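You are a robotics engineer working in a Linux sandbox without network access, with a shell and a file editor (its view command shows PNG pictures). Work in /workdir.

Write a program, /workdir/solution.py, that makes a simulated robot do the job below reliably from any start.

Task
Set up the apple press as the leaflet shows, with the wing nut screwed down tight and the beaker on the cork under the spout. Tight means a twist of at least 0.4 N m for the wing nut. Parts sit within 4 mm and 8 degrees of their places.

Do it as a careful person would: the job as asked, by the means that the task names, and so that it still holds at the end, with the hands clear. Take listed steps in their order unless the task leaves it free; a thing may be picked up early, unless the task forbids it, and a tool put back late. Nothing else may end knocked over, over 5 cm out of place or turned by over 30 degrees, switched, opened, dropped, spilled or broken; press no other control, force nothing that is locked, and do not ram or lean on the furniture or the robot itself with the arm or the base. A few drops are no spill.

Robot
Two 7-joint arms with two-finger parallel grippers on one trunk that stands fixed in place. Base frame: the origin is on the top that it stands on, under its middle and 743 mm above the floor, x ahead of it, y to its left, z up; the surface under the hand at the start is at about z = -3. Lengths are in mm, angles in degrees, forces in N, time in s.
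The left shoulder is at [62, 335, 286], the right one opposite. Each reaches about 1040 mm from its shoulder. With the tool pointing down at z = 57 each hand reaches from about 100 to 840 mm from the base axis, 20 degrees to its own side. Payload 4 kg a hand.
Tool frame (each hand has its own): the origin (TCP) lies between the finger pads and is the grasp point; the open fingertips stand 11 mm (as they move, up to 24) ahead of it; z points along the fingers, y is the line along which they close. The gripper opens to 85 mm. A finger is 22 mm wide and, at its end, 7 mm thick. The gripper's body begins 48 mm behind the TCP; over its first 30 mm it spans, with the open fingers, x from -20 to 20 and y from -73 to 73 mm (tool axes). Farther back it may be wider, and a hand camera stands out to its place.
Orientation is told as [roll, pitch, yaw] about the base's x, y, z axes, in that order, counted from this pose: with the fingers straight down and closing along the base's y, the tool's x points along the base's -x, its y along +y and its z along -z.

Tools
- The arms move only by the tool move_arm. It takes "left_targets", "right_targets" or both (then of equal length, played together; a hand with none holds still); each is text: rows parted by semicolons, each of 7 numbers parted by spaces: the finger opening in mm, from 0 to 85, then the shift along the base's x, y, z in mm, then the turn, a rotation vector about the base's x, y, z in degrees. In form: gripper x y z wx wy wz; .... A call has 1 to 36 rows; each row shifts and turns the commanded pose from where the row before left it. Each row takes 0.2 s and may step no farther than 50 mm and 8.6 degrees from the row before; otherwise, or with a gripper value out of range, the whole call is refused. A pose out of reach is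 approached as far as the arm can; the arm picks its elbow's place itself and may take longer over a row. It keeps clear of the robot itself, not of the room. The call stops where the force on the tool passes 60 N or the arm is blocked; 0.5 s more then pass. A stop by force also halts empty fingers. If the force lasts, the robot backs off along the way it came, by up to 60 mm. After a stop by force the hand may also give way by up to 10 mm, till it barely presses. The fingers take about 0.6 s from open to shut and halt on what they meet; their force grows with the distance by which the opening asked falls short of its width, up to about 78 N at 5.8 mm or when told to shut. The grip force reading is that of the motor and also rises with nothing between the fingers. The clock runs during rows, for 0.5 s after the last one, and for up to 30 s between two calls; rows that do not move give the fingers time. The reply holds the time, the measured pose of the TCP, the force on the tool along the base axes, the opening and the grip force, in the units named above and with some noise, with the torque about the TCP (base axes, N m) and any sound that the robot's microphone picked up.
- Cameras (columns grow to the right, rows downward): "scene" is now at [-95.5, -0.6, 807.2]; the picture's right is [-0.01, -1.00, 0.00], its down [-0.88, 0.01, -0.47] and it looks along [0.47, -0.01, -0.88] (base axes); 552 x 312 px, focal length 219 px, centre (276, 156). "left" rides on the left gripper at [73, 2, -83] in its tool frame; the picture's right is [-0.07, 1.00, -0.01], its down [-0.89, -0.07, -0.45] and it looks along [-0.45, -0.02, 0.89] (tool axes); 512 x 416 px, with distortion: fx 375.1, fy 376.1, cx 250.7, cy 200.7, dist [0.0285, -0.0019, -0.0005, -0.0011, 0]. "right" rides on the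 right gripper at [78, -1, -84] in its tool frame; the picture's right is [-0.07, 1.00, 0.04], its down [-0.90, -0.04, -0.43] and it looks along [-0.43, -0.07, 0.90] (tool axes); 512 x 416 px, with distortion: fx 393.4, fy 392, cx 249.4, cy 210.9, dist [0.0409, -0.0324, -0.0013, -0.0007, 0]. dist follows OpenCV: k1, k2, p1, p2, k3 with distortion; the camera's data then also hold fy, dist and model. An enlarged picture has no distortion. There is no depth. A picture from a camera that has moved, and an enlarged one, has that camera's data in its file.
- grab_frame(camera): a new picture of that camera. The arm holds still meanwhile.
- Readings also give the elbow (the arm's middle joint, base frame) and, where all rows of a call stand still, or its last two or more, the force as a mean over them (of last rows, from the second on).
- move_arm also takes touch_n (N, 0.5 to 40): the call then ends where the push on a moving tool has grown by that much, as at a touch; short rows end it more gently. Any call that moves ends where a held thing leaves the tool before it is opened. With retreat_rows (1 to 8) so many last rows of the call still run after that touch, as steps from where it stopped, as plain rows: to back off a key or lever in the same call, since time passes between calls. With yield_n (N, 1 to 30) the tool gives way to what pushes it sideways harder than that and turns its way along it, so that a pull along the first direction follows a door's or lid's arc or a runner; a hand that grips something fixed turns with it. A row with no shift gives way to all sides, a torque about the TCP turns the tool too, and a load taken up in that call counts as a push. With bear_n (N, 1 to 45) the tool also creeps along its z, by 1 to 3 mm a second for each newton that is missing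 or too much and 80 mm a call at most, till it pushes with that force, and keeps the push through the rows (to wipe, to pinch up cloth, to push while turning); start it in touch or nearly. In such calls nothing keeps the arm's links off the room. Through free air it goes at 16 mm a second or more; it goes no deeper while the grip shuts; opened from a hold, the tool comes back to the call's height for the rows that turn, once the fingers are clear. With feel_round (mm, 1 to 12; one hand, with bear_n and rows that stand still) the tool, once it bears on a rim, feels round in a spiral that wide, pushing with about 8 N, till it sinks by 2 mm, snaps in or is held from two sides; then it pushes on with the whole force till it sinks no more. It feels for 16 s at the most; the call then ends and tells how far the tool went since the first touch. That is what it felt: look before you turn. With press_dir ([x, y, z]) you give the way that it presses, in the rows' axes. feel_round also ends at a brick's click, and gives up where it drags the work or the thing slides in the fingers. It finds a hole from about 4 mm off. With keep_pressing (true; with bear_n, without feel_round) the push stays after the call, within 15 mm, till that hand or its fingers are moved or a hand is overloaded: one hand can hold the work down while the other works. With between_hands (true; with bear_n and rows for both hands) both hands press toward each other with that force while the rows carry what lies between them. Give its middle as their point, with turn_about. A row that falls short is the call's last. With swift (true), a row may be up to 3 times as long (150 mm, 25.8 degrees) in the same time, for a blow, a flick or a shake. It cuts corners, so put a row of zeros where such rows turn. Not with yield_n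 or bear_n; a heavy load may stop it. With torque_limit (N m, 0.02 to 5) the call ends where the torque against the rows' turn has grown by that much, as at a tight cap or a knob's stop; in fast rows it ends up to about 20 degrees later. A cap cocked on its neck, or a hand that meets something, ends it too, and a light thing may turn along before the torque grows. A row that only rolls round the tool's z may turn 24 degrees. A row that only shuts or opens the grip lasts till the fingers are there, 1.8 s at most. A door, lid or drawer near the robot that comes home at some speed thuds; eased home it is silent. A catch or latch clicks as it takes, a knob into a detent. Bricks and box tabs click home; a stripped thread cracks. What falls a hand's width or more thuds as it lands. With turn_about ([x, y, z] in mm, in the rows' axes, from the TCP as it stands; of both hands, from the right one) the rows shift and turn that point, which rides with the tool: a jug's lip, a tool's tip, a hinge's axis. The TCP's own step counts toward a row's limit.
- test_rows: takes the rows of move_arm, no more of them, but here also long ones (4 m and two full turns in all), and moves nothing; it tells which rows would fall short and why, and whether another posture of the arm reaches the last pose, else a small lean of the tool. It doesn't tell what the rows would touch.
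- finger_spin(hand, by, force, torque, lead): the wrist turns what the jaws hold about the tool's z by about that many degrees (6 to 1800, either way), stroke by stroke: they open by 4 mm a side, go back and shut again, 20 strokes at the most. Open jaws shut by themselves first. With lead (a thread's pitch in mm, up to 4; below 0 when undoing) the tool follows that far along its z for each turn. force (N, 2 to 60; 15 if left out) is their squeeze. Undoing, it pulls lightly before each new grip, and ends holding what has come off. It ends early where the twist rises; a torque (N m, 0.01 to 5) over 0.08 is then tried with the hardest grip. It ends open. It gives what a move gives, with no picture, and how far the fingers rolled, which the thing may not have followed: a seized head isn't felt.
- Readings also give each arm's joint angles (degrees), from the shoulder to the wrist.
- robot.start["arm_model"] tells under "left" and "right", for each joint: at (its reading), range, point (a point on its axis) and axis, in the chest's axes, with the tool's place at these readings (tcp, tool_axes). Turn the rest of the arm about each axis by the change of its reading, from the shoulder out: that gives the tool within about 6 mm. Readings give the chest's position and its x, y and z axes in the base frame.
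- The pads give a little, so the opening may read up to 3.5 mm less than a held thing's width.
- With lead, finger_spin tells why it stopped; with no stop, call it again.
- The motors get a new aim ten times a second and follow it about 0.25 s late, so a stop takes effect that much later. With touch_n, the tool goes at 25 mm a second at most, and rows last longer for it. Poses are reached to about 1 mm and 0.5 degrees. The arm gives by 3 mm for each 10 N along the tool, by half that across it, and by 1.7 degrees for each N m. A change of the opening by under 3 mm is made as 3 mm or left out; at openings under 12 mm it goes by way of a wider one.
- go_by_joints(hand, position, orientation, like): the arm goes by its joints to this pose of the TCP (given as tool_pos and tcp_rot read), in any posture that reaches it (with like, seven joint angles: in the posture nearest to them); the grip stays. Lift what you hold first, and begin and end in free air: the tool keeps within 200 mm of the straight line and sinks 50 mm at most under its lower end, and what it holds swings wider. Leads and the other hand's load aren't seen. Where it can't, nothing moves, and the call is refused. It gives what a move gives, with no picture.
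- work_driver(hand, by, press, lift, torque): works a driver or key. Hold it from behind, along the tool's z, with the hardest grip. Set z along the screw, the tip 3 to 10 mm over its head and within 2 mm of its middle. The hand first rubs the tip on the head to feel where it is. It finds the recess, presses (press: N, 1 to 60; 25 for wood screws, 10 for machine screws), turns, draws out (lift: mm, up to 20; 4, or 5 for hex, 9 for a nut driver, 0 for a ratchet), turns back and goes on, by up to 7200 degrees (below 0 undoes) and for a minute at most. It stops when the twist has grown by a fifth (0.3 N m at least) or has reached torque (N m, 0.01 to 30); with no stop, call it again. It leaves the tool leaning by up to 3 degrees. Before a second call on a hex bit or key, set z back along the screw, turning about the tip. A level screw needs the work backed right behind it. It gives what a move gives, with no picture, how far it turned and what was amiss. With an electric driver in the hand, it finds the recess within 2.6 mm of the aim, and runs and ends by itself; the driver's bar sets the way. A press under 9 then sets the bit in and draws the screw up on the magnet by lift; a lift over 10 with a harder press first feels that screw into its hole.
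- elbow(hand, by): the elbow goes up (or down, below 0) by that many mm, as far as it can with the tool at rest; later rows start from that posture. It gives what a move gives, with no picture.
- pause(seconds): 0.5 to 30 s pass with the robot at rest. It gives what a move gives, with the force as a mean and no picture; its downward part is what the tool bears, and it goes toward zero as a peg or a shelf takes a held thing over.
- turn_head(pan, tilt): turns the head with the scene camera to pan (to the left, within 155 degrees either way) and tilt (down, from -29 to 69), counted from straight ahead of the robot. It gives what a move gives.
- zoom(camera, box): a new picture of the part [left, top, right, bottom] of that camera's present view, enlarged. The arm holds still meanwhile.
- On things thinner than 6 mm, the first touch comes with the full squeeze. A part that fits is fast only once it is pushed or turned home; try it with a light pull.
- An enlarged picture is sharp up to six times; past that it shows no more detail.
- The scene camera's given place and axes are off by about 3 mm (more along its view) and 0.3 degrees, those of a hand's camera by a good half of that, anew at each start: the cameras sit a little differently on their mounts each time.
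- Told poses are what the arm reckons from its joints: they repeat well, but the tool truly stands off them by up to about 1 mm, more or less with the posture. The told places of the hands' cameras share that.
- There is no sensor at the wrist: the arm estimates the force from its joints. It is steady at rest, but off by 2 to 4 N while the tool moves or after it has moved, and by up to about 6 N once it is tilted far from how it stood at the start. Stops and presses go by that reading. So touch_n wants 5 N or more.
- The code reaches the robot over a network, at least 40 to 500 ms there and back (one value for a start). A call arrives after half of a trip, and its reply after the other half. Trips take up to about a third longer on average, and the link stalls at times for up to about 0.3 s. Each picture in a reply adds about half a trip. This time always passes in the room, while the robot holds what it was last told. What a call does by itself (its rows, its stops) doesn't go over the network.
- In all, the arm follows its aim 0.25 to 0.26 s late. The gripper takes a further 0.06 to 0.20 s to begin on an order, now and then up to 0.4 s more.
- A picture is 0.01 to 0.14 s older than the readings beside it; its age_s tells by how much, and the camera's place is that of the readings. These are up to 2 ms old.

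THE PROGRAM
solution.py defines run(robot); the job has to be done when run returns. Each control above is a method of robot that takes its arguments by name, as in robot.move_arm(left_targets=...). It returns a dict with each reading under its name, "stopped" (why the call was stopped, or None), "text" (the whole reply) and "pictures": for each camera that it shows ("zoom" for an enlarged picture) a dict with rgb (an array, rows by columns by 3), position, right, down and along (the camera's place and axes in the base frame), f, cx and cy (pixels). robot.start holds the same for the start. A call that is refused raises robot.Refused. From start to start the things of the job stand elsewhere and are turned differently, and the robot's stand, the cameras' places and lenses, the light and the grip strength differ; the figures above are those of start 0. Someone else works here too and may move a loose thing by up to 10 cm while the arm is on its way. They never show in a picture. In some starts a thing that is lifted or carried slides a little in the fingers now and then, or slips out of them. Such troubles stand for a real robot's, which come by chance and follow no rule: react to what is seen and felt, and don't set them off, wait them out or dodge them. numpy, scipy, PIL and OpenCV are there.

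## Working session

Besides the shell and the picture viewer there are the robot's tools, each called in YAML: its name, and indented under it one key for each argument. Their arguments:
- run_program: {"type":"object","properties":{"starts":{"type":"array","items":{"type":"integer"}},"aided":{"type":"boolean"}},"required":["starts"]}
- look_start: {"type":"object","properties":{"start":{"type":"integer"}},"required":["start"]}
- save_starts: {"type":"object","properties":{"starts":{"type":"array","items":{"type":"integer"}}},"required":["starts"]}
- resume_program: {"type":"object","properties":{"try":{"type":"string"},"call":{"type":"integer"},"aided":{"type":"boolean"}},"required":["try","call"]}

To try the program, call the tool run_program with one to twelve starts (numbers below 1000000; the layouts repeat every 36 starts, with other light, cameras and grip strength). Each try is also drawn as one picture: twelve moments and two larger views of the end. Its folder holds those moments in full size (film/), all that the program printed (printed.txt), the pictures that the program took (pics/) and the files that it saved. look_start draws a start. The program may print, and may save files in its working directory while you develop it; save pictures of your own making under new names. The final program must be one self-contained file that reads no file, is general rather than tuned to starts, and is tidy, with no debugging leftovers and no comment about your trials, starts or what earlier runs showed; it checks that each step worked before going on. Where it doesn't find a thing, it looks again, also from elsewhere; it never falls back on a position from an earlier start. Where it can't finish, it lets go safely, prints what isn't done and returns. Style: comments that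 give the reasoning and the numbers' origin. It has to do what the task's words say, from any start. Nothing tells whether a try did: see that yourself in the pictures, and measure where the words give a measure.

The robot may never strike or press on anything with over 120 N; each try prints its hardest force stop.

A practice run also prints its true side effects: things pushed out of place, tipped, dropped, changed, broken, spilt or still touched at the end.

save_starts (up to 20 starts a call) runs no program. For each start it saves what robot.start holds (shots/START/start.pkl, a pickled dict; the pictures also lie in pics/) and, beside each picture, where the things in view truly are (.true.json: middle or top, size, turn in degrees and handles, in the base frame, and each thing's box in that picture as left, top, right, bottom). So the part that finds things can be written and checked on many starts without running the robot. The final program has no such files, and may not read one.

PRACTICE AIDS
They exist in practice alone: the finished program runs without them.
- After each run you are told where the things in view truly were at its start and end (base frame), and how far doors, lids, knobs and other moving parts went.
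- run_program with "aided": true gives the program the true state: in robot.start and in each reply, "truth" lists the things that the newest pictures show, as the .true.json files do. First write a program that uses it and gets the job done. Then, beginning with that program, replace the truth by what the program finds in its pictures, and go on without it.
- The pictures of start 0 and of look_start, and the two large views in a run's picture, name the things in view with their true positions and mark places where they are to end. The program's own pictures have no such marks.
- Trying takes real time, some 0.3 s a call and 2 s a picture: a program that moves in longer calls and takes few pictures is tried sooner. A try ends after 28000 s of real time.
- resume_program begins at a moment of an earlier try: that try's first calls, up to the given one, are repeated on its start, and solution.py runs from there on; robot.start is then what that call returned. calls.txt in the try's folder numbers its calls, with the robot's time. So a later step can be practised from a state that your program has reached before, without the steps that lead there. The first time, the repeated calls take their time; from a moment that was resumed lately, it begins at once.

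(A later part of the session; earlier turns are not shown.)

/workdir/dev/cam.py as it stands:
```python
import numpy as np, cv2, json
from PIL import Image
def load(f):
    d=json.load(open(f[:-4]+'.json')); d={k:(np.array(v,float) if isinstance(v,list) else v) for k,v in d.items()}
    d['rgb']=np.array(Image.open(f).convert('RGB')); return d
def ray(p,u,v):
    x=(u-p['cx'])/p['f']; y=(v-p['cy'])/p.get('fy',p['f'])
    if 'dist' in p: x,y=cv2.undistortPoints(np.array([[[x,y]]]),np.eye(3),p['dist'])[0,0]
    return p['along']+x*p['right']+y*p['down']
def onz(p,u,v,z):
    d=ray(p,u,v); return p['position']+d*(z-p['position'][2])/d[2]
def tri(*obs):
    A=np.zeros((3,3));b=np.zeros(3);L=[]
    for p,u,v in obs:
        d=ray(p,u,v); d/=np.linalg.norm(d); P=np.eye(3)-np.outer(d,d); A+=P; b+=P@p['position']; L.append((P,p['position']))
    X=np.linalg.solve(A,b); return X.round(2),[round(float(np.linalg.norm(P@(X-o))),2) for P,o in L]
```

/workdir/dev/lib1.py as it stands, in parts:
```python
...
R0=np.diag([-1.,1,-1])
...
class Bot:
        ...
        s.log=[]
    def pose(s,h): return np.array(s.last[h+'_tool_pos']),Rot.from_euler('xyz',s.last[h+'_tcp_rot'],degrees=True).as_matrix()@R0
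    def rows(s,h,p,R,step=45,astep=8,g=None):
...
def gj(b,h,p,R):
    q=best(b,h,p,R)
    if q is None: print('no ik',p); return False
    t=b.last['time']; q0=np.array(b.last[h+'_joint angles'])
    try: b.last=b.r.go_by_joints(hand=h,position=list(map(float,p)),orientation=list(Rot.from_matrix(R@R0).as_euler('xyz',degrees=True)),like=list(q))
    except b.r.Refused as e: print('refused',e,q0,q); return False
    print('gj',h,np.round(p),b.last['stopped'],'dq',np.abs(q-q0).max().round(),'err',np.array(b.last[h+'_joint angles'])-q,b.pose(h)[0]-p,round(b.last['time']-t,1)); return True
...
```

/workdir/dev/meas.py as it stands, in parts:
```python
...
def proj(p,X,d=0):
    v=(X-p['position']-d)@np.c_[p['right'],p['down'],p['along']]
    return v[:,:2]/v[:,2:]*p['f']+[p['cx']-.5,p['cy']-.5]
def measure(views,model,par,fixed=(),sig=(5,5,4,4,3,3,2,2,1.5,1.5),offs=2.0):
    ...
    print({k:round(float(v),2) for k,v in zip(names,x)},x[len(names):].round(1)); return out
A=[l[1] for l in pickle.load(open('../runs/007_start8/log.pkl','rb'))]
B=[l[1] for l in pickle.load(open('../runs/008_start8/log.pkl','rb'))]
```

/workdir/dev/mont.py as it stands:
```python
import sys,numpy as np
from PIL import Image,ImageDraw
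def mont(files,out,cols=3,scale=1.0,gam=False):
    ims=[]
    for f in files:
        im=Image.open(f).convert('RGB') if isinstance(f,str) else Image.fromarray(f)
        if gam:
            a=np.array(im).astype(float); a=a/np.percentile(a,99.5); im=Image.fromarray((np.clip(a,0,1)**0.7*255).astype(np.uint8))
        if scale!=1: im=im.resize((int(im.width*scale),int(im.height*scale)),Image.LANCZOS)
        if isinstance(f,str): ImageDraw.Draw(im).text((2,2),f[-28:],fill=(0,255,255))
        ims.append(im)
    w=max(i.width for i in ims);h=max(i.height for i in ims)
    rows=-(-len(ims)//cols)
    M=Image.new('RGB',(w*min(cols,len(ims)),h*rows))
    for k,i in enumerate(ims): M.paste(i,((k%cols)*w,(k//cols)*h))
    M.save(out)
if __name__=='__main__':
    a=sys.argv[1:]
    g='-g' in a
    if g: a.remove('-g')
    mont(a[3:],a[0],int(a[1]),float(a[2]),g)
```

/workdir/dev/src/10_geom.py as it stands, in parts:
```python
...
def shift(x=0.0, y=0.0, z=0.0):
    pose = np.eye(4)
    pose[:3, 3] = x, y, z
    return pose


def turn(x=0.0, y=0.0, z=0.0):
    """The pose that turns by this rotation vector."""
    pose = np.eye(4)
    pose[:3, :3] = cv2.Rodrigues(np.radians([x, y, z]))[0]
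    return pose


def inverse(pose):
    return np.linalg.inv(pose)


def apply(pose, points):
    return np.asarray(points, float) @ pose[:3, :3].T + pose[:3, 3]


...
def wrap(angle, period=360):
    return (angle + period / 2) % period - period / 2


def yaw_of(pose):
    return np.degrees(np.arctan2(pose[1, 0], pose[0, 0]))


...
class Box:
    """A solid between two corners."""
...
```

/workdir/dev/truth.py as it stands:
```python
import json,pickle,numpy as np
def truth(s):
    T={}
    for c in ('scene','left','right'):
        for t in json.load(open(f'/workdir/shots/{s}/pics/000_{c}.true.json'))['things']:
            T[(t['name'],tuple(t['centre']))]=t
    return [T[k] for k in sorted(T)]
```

```bash
cd /workdir/dev; python3 - <<'E'
from meas import *
L=pickle.load(open('../runs/009_start8/log.pkl','rb'))
def tool(r,h): 
    T=np.eye(4); T[:3,:3]=Rotation.from_euler('xyz',r[h+'_tcp_rot'],degrees=True).as_matrix()@np.diag([-1,1,-1]); T[:3,3]=r[h+'_tool_pos']; return T
o=[]
for i,ax in ((0,0),(1,1)):
    p=L[i][1]; T=tool(L[i][2],'left'); im=cv2.resize((255*(p['rgb']/p['rgb'].max())**.6).astype(np.uint8),None,fx=1.7,fy=1.7)
    def P(a,z):
        X=np.zeros(3);X[ax]=a;X[2]=z; return tuple(((proj(p,apply(T,[X]))[0]+.5)*1.7).astype(int))
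    for a in range(-120,121,20): cv2.line(im,P(a,20),P(a,-260),(0,200,255),1); cv2.putText(im,str(a),P(a,20),0,.4,(0,0,255))
    for z in range(-260,21,20): cv2.line(im,P(-120,z),P(120,z),(0,200,255),1); cv2.putText(im,str(z),P(125,z),0,.4,(0,0,255))
    o.append(im)
mont(o,'v.png',2)
mont([L[i][1]['rgb'] for i in (2,4,6,7,8,9,10,11,12)],'v2.png',3,.9,True)
E
```

```text
(no output)
```

View /workdir/dev/v.png

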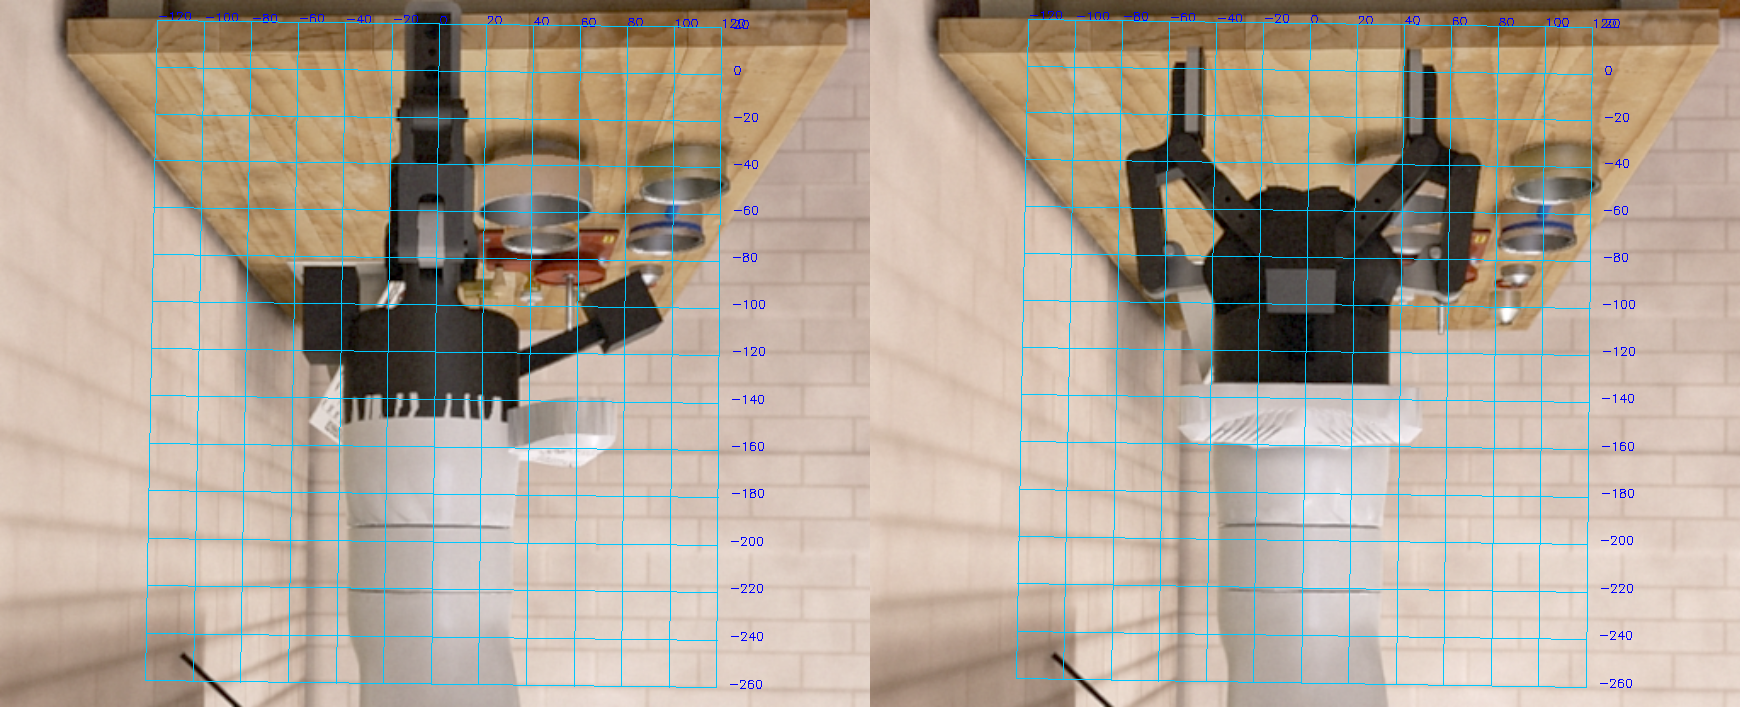

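View /workdir/dev/v2.png

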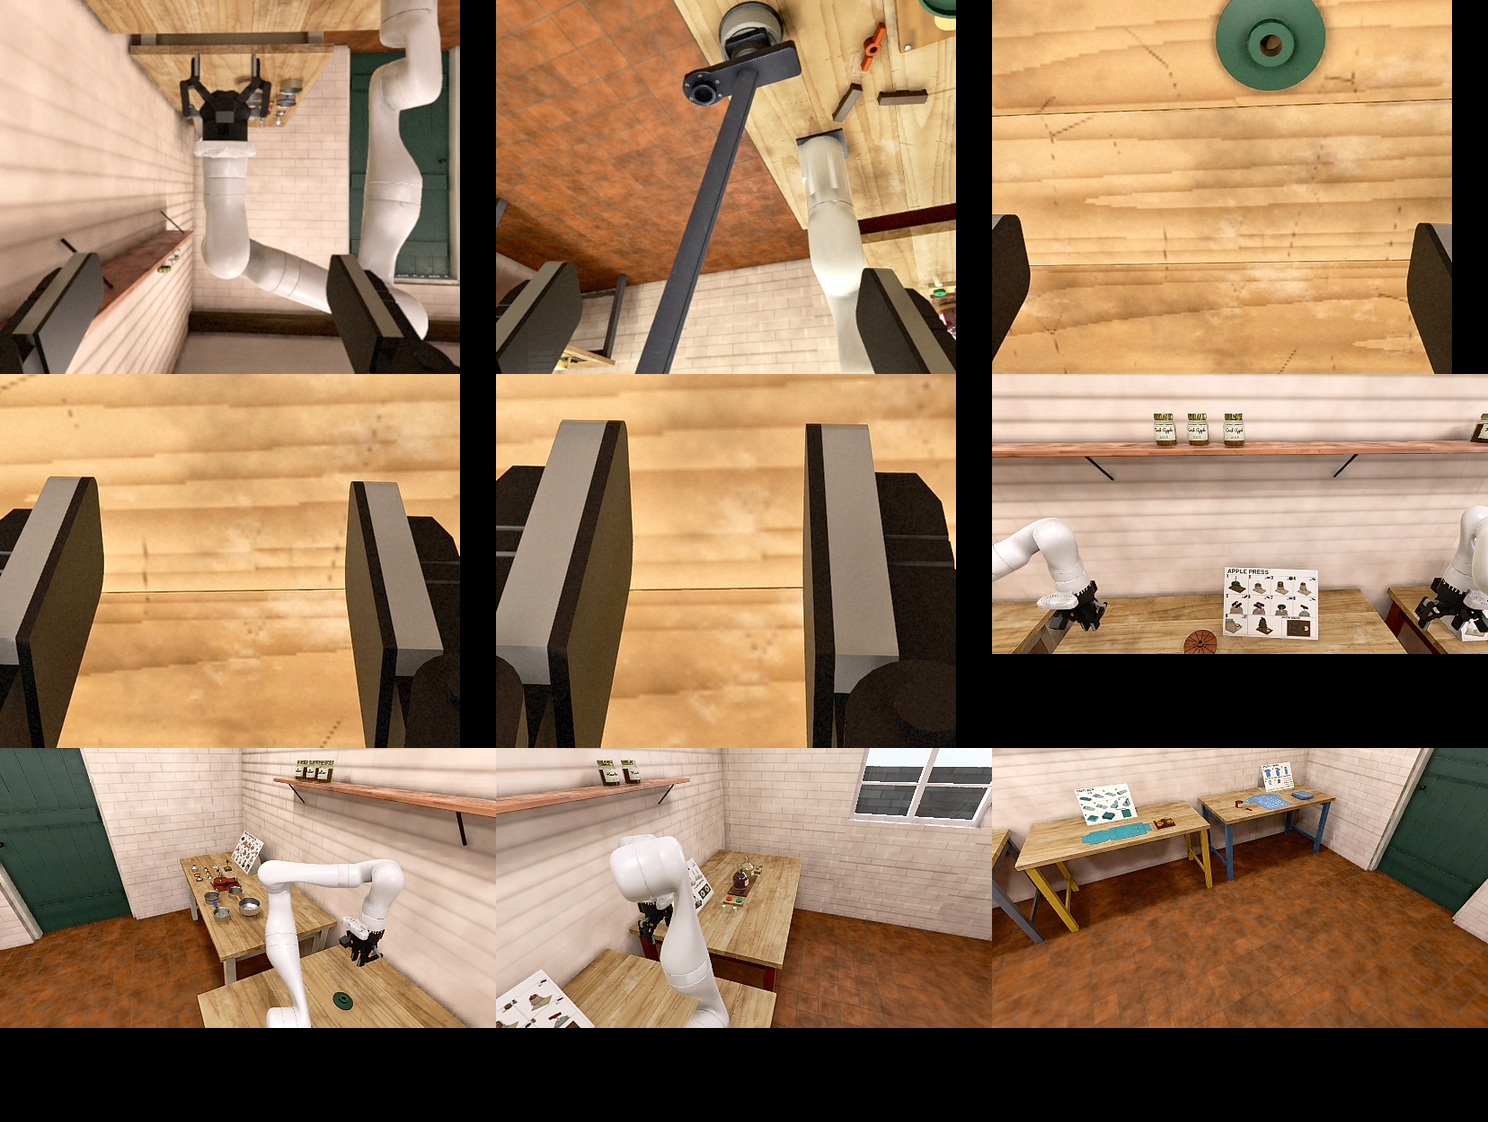

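```bash
cd /workdir/dev; python3 - <<'E'
from meas import *
from cam import *
L=[l[1] for l in pickle.load(open('../runs/009_start8/log.pkl','rb'))]
s0=load('../shots/8/pics/000_scene.png')
def uv(x,y): return (x%496.8)/.9,(y%374.4)/.9
print('table back',onz(s0,1222-1104,672-624,-7),onz(s0,1534-1104,683-624,-7),'front',onz(s0,1140-1104,905-624,-7),onz(s0,1611-1104,897-624,-7))
# shelf: front lower edge in scene(0,25) and in the right camera picture
for p,a in ((L[9],uv(1240,456)),(L[2],uv(110,310)),(L[2],uv(110,280))):
    print(p['position'],ray(p,*a))
print('bracket',tri((L[9],*uv(1113,480)),(L[10],*uv(463,845)),(L[2],*uv(61,240))),tri((L[9],*uv(1087,457)),(L[10],*uv(459,812))))
print('plate',tri((L[4],*uv(800,74)),(s0,1394-1104,839-624)),tri((L[4],*uv(793,41)),(s0,1371-1104,839-624)))
for z in (130,160): print([onz(L[4],*uv(*a),z) for a in ((683,90),(748,76),(797,57))])
for x in (600,650,700,750): d=ray(L[9],*uv(1240,452)); print(L[9]['position']+d*(x-L[9]['position'][0])/d[0])
import truth
# spindle tray centre and cork clicked in the montages, back edge of table
for s,c,k,e1,e2 in ((0,(274,144),(302,151),(133,85),(404,58)),(1,(265,149),(297,158),(128,56),(456,68)),(10,(301,160),(322,197),(275,27),(520,210)),(11,(298,129),(295,114),(247,45),(205,200)),(35,(257,132),(277,166),(260,10),(490,205)),(25,(283,135),(315,150),(190,27),(485,78)),(12,(249,140),(275,133),(80,115),(345,30)),(3,(238,132),(267,141),(120,78),(375,54))):
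    p=load(f'../shots/{s}/pics/000_scene.png'); T=truth.truth(s); z=T[0]['foot_top_z'][0]; sc=T[0]['size'][0]/134
    c=onz(p,*c,z+88*sc); k=onz(p,*k,z+13*sc); F=shift(*c[:2],z)@turn(0,0,np.degrees(np.arctan2(*(k-c)[1::-1])))
    print(s,c,round(yaw_of(F)),apply(inverse(F),[onz(p,*e1,z),onz(p,*e2,z)])[:,:2].round().tolist(),[(apply(inverse(F),t['centre']).round(),round(wrap(t['yaw']-yaw_of(F)))) for t in T if 'leaf' in t['name']])
    P=apply(inverse(F),[t['centre'] for t in T if 'leaf' not in t['name']]); print('     parts',P.min(0),P.max(0))
E
```

```text
table back [843.67 774.28  -7.  ] [ 824.18 -664.09   -7.  ] front [-125.91  703.14   -7.  ] [ -54.91 -680.43   -7.  ]
[-67.9  -0.  859.3] [ 1.02  0.01 -0.19]
[ 396.6 -262.4  487.4] [0.36 1.01 0.39]
[ 396.6 -262.4  487.4] [0.37 1.   0.3 ]
bracket (array([791.62, 510.39, 612.78]), [3.61, 8.69, 11.07]) (array([689.04, 516.14, 718.46]), [0.45, 0.45])
plate (array([ 67.21, -30.61,  93.9 ]), [2.77, 2.77]) (array([67.35, 33.53, 97.86]), [0.88, 0.88])
[array([-105.04,   32.13,  130.  ]), array([ -3.2 ,  22.11, 130.  ]), array([ 70.45,  28.31, 130.  ])]
[array([-90.89,  53.32, 160.  ]), array([  4.28,  43.95, 160.  ]), array([ 73.1 ,  49.75, 160.  ])]
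[600.     5.24 748.91]
[650.     5.63 740.65]
[700.     6.02 732.39]
[750.     6.41 724.12]
0 [345.54   2.2   80.4 ] -86 [[-686.0, 454.0], [758.0, 549.0]] []
     parts [-389.51 -213.39   10.  ] [499.4  262.15  34.  ]
1 [255.28  44.22  78.43] -90 [[-662.0, 505.0], [839.0, 467.0]] [(array([373., 316., 139.]), -6)]
     parts [-394.34 -276.85    9.  ] [461.61 282.84  32.  ]
10 [236.12 362.47  81.  ] -93 [[-909.0, 509.0], [567.0, 552.0]] [(array([252., 389., 132.]), 3)]
     parts [-464.67 -247.5    10.  ] [362.43 219.46  34.  ]
11 [479.57 -12.07  89.28] 7 [[687.0, 254.0], [-258.0, 348.0]] []
     parts [-382.58 -234.01   11.  ] [446.54 292.47  37.  ]
35 [422.07 230.74  85.25] -127 [[-770.0, 557.0], [660.0, 478.0]] [(array([288., 319., 137.]), -2)]
     parts [-329.38 -194.46   11.  ] [434.75 273.55  37.  ]
25 [296.49  52.7   79.75] -91 [[-520.0, 523.0], [762.0, 457.0]] []
     parts [-469.09 -259.56    9.  ] [339.52 288.92  33.  ]
12 [249.32 -70.5   87.63] -80 [[-570.0, 613.0], [843.0, 322.0]] [(array([324., 312., 134.]), -4)]
     parts [-392.03 -122.9    11.  ] [376.87 229.02  36.  ]
3 [331.1  137.92  79.69] -93 [[-660.0, 363.0], [692.0, 559.0]] [(array([150., 368., 129.]), 10)]
     parts [-316.63 -191.83   10.  ] [460.3  209.14  34.  ]
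```

```bash
cd /workdir; cat dev/lib1.py - > solution.py <<'E'
def run(robot):
    b=Bot(robot)
    gj(b,'left',np.array([400,250,280.]),R0)
    cmd=np.array([400,250,280.])
    def mv(d,n=1,still=0,**kw):
        nonlocal cmd
        t=b.last['time']; t0=time.time()
        b.last=robot.move_arm(left_targets=';'.join(['85 %f %f %f 0 0 0'%tuple(d)]*n+['85 0 0 0 0 0 0']*still),**kw); cmd=cmd+np.array(d)*n
        print(d,n,still,'err',b.pose('left')[0]-cmd,b.last['left_tcp_rot'],b.last['left_ft_force'],round(b.last['time']-t,1),round(time.time()-t0,1),b.last['stopped'] or '')
    mv((0,0,0))
    for i in range(5): mv((.3,0,0))
    for i in range(3): mv((0,-.5,0))
    mv((20,0,0)); mv((0,0,0),3); mv((-20,0,0),1,2); mv((0,40,0),2); mv((0,0,-40),4); mv((0,0,0),3); mv((0,0,-5),4); mv((0,0,-5),4,touch_n=6);mv((0,0,-40),1)
    mv((0,0,-3),18,touch_n=6); mv((0,0,0),3); mv((0,0,1),1,2); mv((0,0,1),1,2); mv((0,0,5),1,2);mv((0,0,-1),12,touch_n=6);mv((0,0,0),3); mv((0,0,30))
E
```

```text
(no output)
```

run_program:
  starts: [8]
  aided: true

```text
start 8: the program ran to its end; ended at 36 s after 27 calls; force stops 0; side effects: none; picture: runs/010_start8/film.png
truly, at the start (base frame, mm): drain board middle [524.0, 156.0, 4.0], turned 88.0 degrees; press basket middle [183.0, 186.0, 28.0], turned 114.0 degrees; half-moon plate middle [367.0, -144.0, 5.0], turned 18.0 degrees; half-moon plate middle [378.0, 243.0, 5.0], turned -87.0 degrees; notched block middle [236.0, 405.0, 3.0], turned 95.0 degrees; notched block middle [421.0, -49.0, 3.0], turned 102.0 degrees; notched block middle [131.0, -206.0, 3.0], turned 56.0 degrees; notched block middle [231.0, -228.0, 3.0], turned 163.0 degrees; pressure plate middle [430.0, 473.0, 3.0], turned 174.0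 degrees; enamel beaker middle [425.0, -216.0, 19.0], turned 35.0 degrees; wing nut middle [187.0, -93.0, 5.0], turned -116.0 degrees; press leaflet middle [646.0, -135.0, 119.0], turned -93.0 degrees
truly, at the end (base frame, mm): drain board middle [524.0, 156.0, 4.0], turned 88.0 degrees; press basket middle [183.0, 186.0, 28.0], turned 114.0 degrees; half-moon plate middle [367.0, -144.0, 5.0], turned 18.0 degrees; half-moon plate middle [378.0, 243.0, 5.0], turned -87.0 degrees; notched block middle [236.0, 405.0, 3.0], turned 95.0 degrees; notched block middle [421.0, -49.0, 3.0], turned 102.0 degrees; notched block middle [131.0, -206.0, 3.0], turned 56.0 degrees; notched block middle [231.0, -228.0, 3.0], turned 163.0 degrees; pressure plate middle [430.0, 473.0, 3.0], turned 174.0 degrees; enamel beaker middle [425.0, -216.0, 19.0], turned 35.0 degrees; wing nut middle [187.0, -93.0, 5.0], turned -116.0 degrees; press leaflet middle [646.0, -135.0, 119.0], turned -93.0 degrees
250. 280.] None dq 54.0 err [-0.3 -0.1 -0.7  0.   0.4 -0.2 -0.2] [ 0.   0.  -0.1] 3.3
(0, 0, 0) 1 0 err [ 0.  -0.2  0.2] [0.2, -0.2, -0.2] [-0.8, -1.4, 0.5] 0.9 0.5 
(0.3, 0, 0) 1 0 err [-0.3 -0.2  0.2] [0.2, -0.2, -0.2] [-0.8, -1.4, 0.5] 0.9 0.5 
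(0.3, 0, 0) 1 0 err [-0.6 -0.2  0.2] [0.2, -0.2, -0.2] [-0.8, -1.3, 0.5] 0.8 0.7 
(0.3, 0, 0) 1 0 err [0.2 0.  0. ] [0.2, -0.2, -0.2] [-1.2, -1.7, 0.6] 0.9 0.5 
(0.3, 0, 0) 1 0 err [-0.2 -0.1  0. ] [0.2, -0.2, -0.2] [-1.2, -1.8, 0.6] 0.8 0.5 
(0.3, 0, 0) 1 0 err [-0.5 -0.1  0. ] [0.2, -0.2, -0.2] [-1.2, -1.8, 0.6] 0.9 0.5 
(0, -0.5, 0) 1 0 err [-0.5  0.4  0. ] [0.2, -0.2, -0.2] [-1.2, -1.7, 0.6] 0.8 0.5 
(0, -0.5, 0) 1 0 err [-0.4 -0.2  0.1] [0.2, -0.2, -0.3] [-0.3, -1.9, 0.8] 0.9 0.4 
(0, -0.5, 0) 1 0 err [-0.4  0.4  0. ] [0.2, -0.2, -0.2] [-0.2, -2.0, 0.8] 0.8 0.7 
(20, 0, 0) 1 0 err [-0.1  0.5 -0.6] [0.3, -0.1, -0.2] [-0.1, 0.4, -1.1] 0.9 0.5 
(0, 0, 0) 3 0 err [-0.4  0.1 -0.4] [0.2, -0.2, -0.2] [-0.1, 0.3, -0.9] 1.3 0.6 
(-20, 0, 0) 1 2 err [-0.   0.2  0. ] [0.2, -0.3, -0.2] [-0.3, -1.4, -0.8] 1.2 0.6 
(0, 40, 0) 2 0 err [-0.1 -0.4  0.1] [0.2, -0.2, -0.3] [-0.1, -0.8, 0.8] 1.6 0.8 
(0, 0, -40) 4 0 err [ 0.1  0.1 -0.2] [0.2, 0.2, -0.2] [-1.6, 0.0, -0.4] 1.4 0.9 
(0, 0, 0) 3 0 err [0.2 0.2 0.3] [0.2, 0.0, -0.1] [-1.3, -0.1, -0.5] 1.3 0.6 
(0, 0, -5) 4 0 err [-0.1  0.4 -0.2] [0.2, 0.1, -0.2] [0.2, -1.3, -0.3] 1.5 0.7 
(0, 0, -5) 4 0 err [-0.3 -0.3  0.2] [0.2, 0.1, -0.1] [-0.2, -0.4, 1.1] 1.5 0.7 
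(0, 0, -40) 1 0 err [-0.5  0.2 -0.5] [0.1, 0.2, -0.1] [0.4, -1.8, 1.7] 0.8 0.7 
(0, 0, -3) 18 0 err [ 0.3  0.  18.4] [0.1, 0.1, -0.1] [0.3, -0.8, 0.5] 3.5 1.9 stopped in row 14 (left hand): the force on the tool changed by as much as was asked; the commanded pose now lies on the row's line, as far along as the tool got
(0, 0, 0) 3 0 err [ 0.4  0.  18.4] [0.1, 0.0, -0.1] [0.2, -1.0, 0.3] 1.2 0.7 
(0, 0, 1) 1 2 err [ 0.2  0.1 18.2] [0.2, 0.1, -0.1] [-0.2, -1.0, -0.7] 1.2 0.8 
(0, 0, 1) 1 2 err [ 0.2  0.  18.1] [0.2, 0.1, -0.1] [0.2, -2.4, -0.3] 1.3 0.6 
(0, 0, 5) 1 2 err [-0.  -0.1 18.4] [0.2, 0.1, -0.1] [-0.9, -2.3, 0.6] 1.3 0.6 
(0, 0, -1) 12 0 err [ 0.2  0.3 23.3] [0.1, 0.1, -0.1] [0.2, 0.0, 1.0] 2.7 1.3 stopped in row 10 (left hand): the force on the tool changed by as much as was asked; the commanded pose now lies on the row's line, as far along as the tool got
(0, 0, 0) 3 0 err [ 0.2  0.1 23.3] [0.1, 0.1, -0.2] [0.0, -0.2, 0.9] 1.3 0.8 
(0, 0, 30) 1 0 err [-0.6 -0.7 23.3] [0.2, 0.0, -0.2] [-1.0, -1.1, 0.2] 0.8 0.5
```

```bash
cd /workdir; head -8 runs/010_start8/printed.txt
```

```text
gj left [400. 250. 280.] None dq 54.0 err [-0.3 -0.1 -0.7  0.   0.4 -0.2 -0.2] [ 0.   0.  -0.1] 3.3
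(0, 0, 0) 1 0 err [ 0.  -0.2  0.2] [0.2, -0.2, -0.2] [-0.8, -1.4, 0.5] 0.9 0.5 
(0.3, 0, 0) 1 0 err [-0.3 -0.2  0.2] [0.2, -0.2, -0.2] [-0.8, -1.4, 0.5] 0.9 0.5 
(0.3, 0, 0) 1 0 err [-0.6 -0.2  0.2] [0.2, -0.2, -0.2] [-0.8, -1.3, 0.5] 0.8 0.7 
(0.3, 0, 0) 1 0 err [0.2 0.  0. ] [0.2, -0.2, -0.2] [-1.2, -1.7, 0.6] 0.9 0.5 
(0.3, 0, 0) 1 0 err [-0.2 -0.1  0. ] [0.2, -0.2, -0.2] [-1.2, -1.8, 0.6] 0.8 0.5 
(0.3, 0, 0) 1 0 err [-0.5 -0.1  0. ] [0.2, -0.2, -0.2] [-1.2, -1.8, 0.6] 0.9 0.5 
(0, -0.5, 0) 1 0 err [-0.5  0.4  0. ] [0.2, -0.2, -0.2] [-1.2, -1.7, 0.6] 0.8 0.5 
```

```bash
cd /workdir/dev; python3 - <<'E'
from meas import *
L=pickle.load(open('../runs/009_start8/log.pkl','rb')); L7=pickle.load(open('../runs/007_start8/log.pkl','rb'))
def tool(r,h): 
    T=np.eye(4); T[:3,:3]=Rotation.from_euler('xyz',r[h+'_tcp_rot'],degrees=True).as_matrix()@np.diag([-1,1,-1]); T[:3,3]=r[h+'_tool_pos']; return T
def local(l):
    T=inverse(tool(l[2],'left')); p=dict(l[1]); p['position']=apply(T,p['position'])
    for k in ('right','down','along'): p[k]=T[:3,:3]@p[k]
    return p
def pads(p): return [Box((-p.hw,s*(p.w+a),p.z0),(p.hw,s*(p.w+b),p.tip)) for s in (-1,1) for a,b in ((0,p.r),(p.r,p.t))]
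o=[]
for l in (L7[24],L7[25],L7[26]):
    w=l[2]['left_gripper_width']; print(w,-32.6+np.sqrt(57.15**2-(w/2-5)**2)); tip=-32.6+np.sqrt(57.15**2-(w/2-5)**2)
    v=local(l)
    im=measure([v],pads,dict(x=0,y=0,z=0,hw=11.01,w=w/2,r=1.3,t=6.6,z0=tip-37.6,tip=tip),fixed=['x','y','z','hw','tip'],sig=(3,3,2,2,1.5,1.5))[0]
    im=cv2.resize(im,None,fx=1.3,fy=1.3)
    def P(a,z): return tuple(((proj(v,np.array([[-15,a+2.2,z]]))[0]+.5)*1.3).astype(int))
    for a in range(-80,81,10): cv2.line(im,P(a,30),P(a,-110),(0,200,255),1); cv2.putText(im,str(a),P(a,30),0,.35,(0,0,255))
    for z in range(-110,31,10): cv2.line(im,P(-80,z),P(80,z),(0,200,255),1); cv2.putText(im,str(z),P(-85,z),0,.35,(0,0,255))
    o.append(im)
for l in (L[7],L[8]):
    w=l[2]['left_gripper_width']; tip=-32.6+np.sqrt(57.15**2-(w/2-5)**2); print(w,tip)
    o+=measure([local(l)],pads,dict(x=0,y=0,z=0,hw=11.01,w=w/2,r=1.3,t=6.6,z0=tip-37.6,tip=tip),fixed=['x','y','z','hw','tip'])
mont(o,'v.png',3)
E
```

```text
85.3 10.395348585631915
{'w': 42.57, 'r': 1.32, 't': 6.57, 'z0': -26.81} [-0.1  0.3  0.4]
50.0 20.936179355646964
{'w': 25.04, 'r': 1.4, 't': 6.62, 'z0': -16.13} [-0.1  0.6  0.9]
20.2 24.32198608622155
{'w': 10.19, 'r': 1.32, 't': 6.49, 'z0': -12.69} [0.  0.5 1.1]
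40.0 22.54637340750523
{'w': 20.05, 'r': 1.57, 't': 6.66, 'z0': -14.99} [-1.6  1.5  0.4]
20.2 24.32198608622155
{'w': 10.02, 'r': 1.6, 't': 6.68, 'z0': -11.24} [-1.3  1.8  0.8]
```

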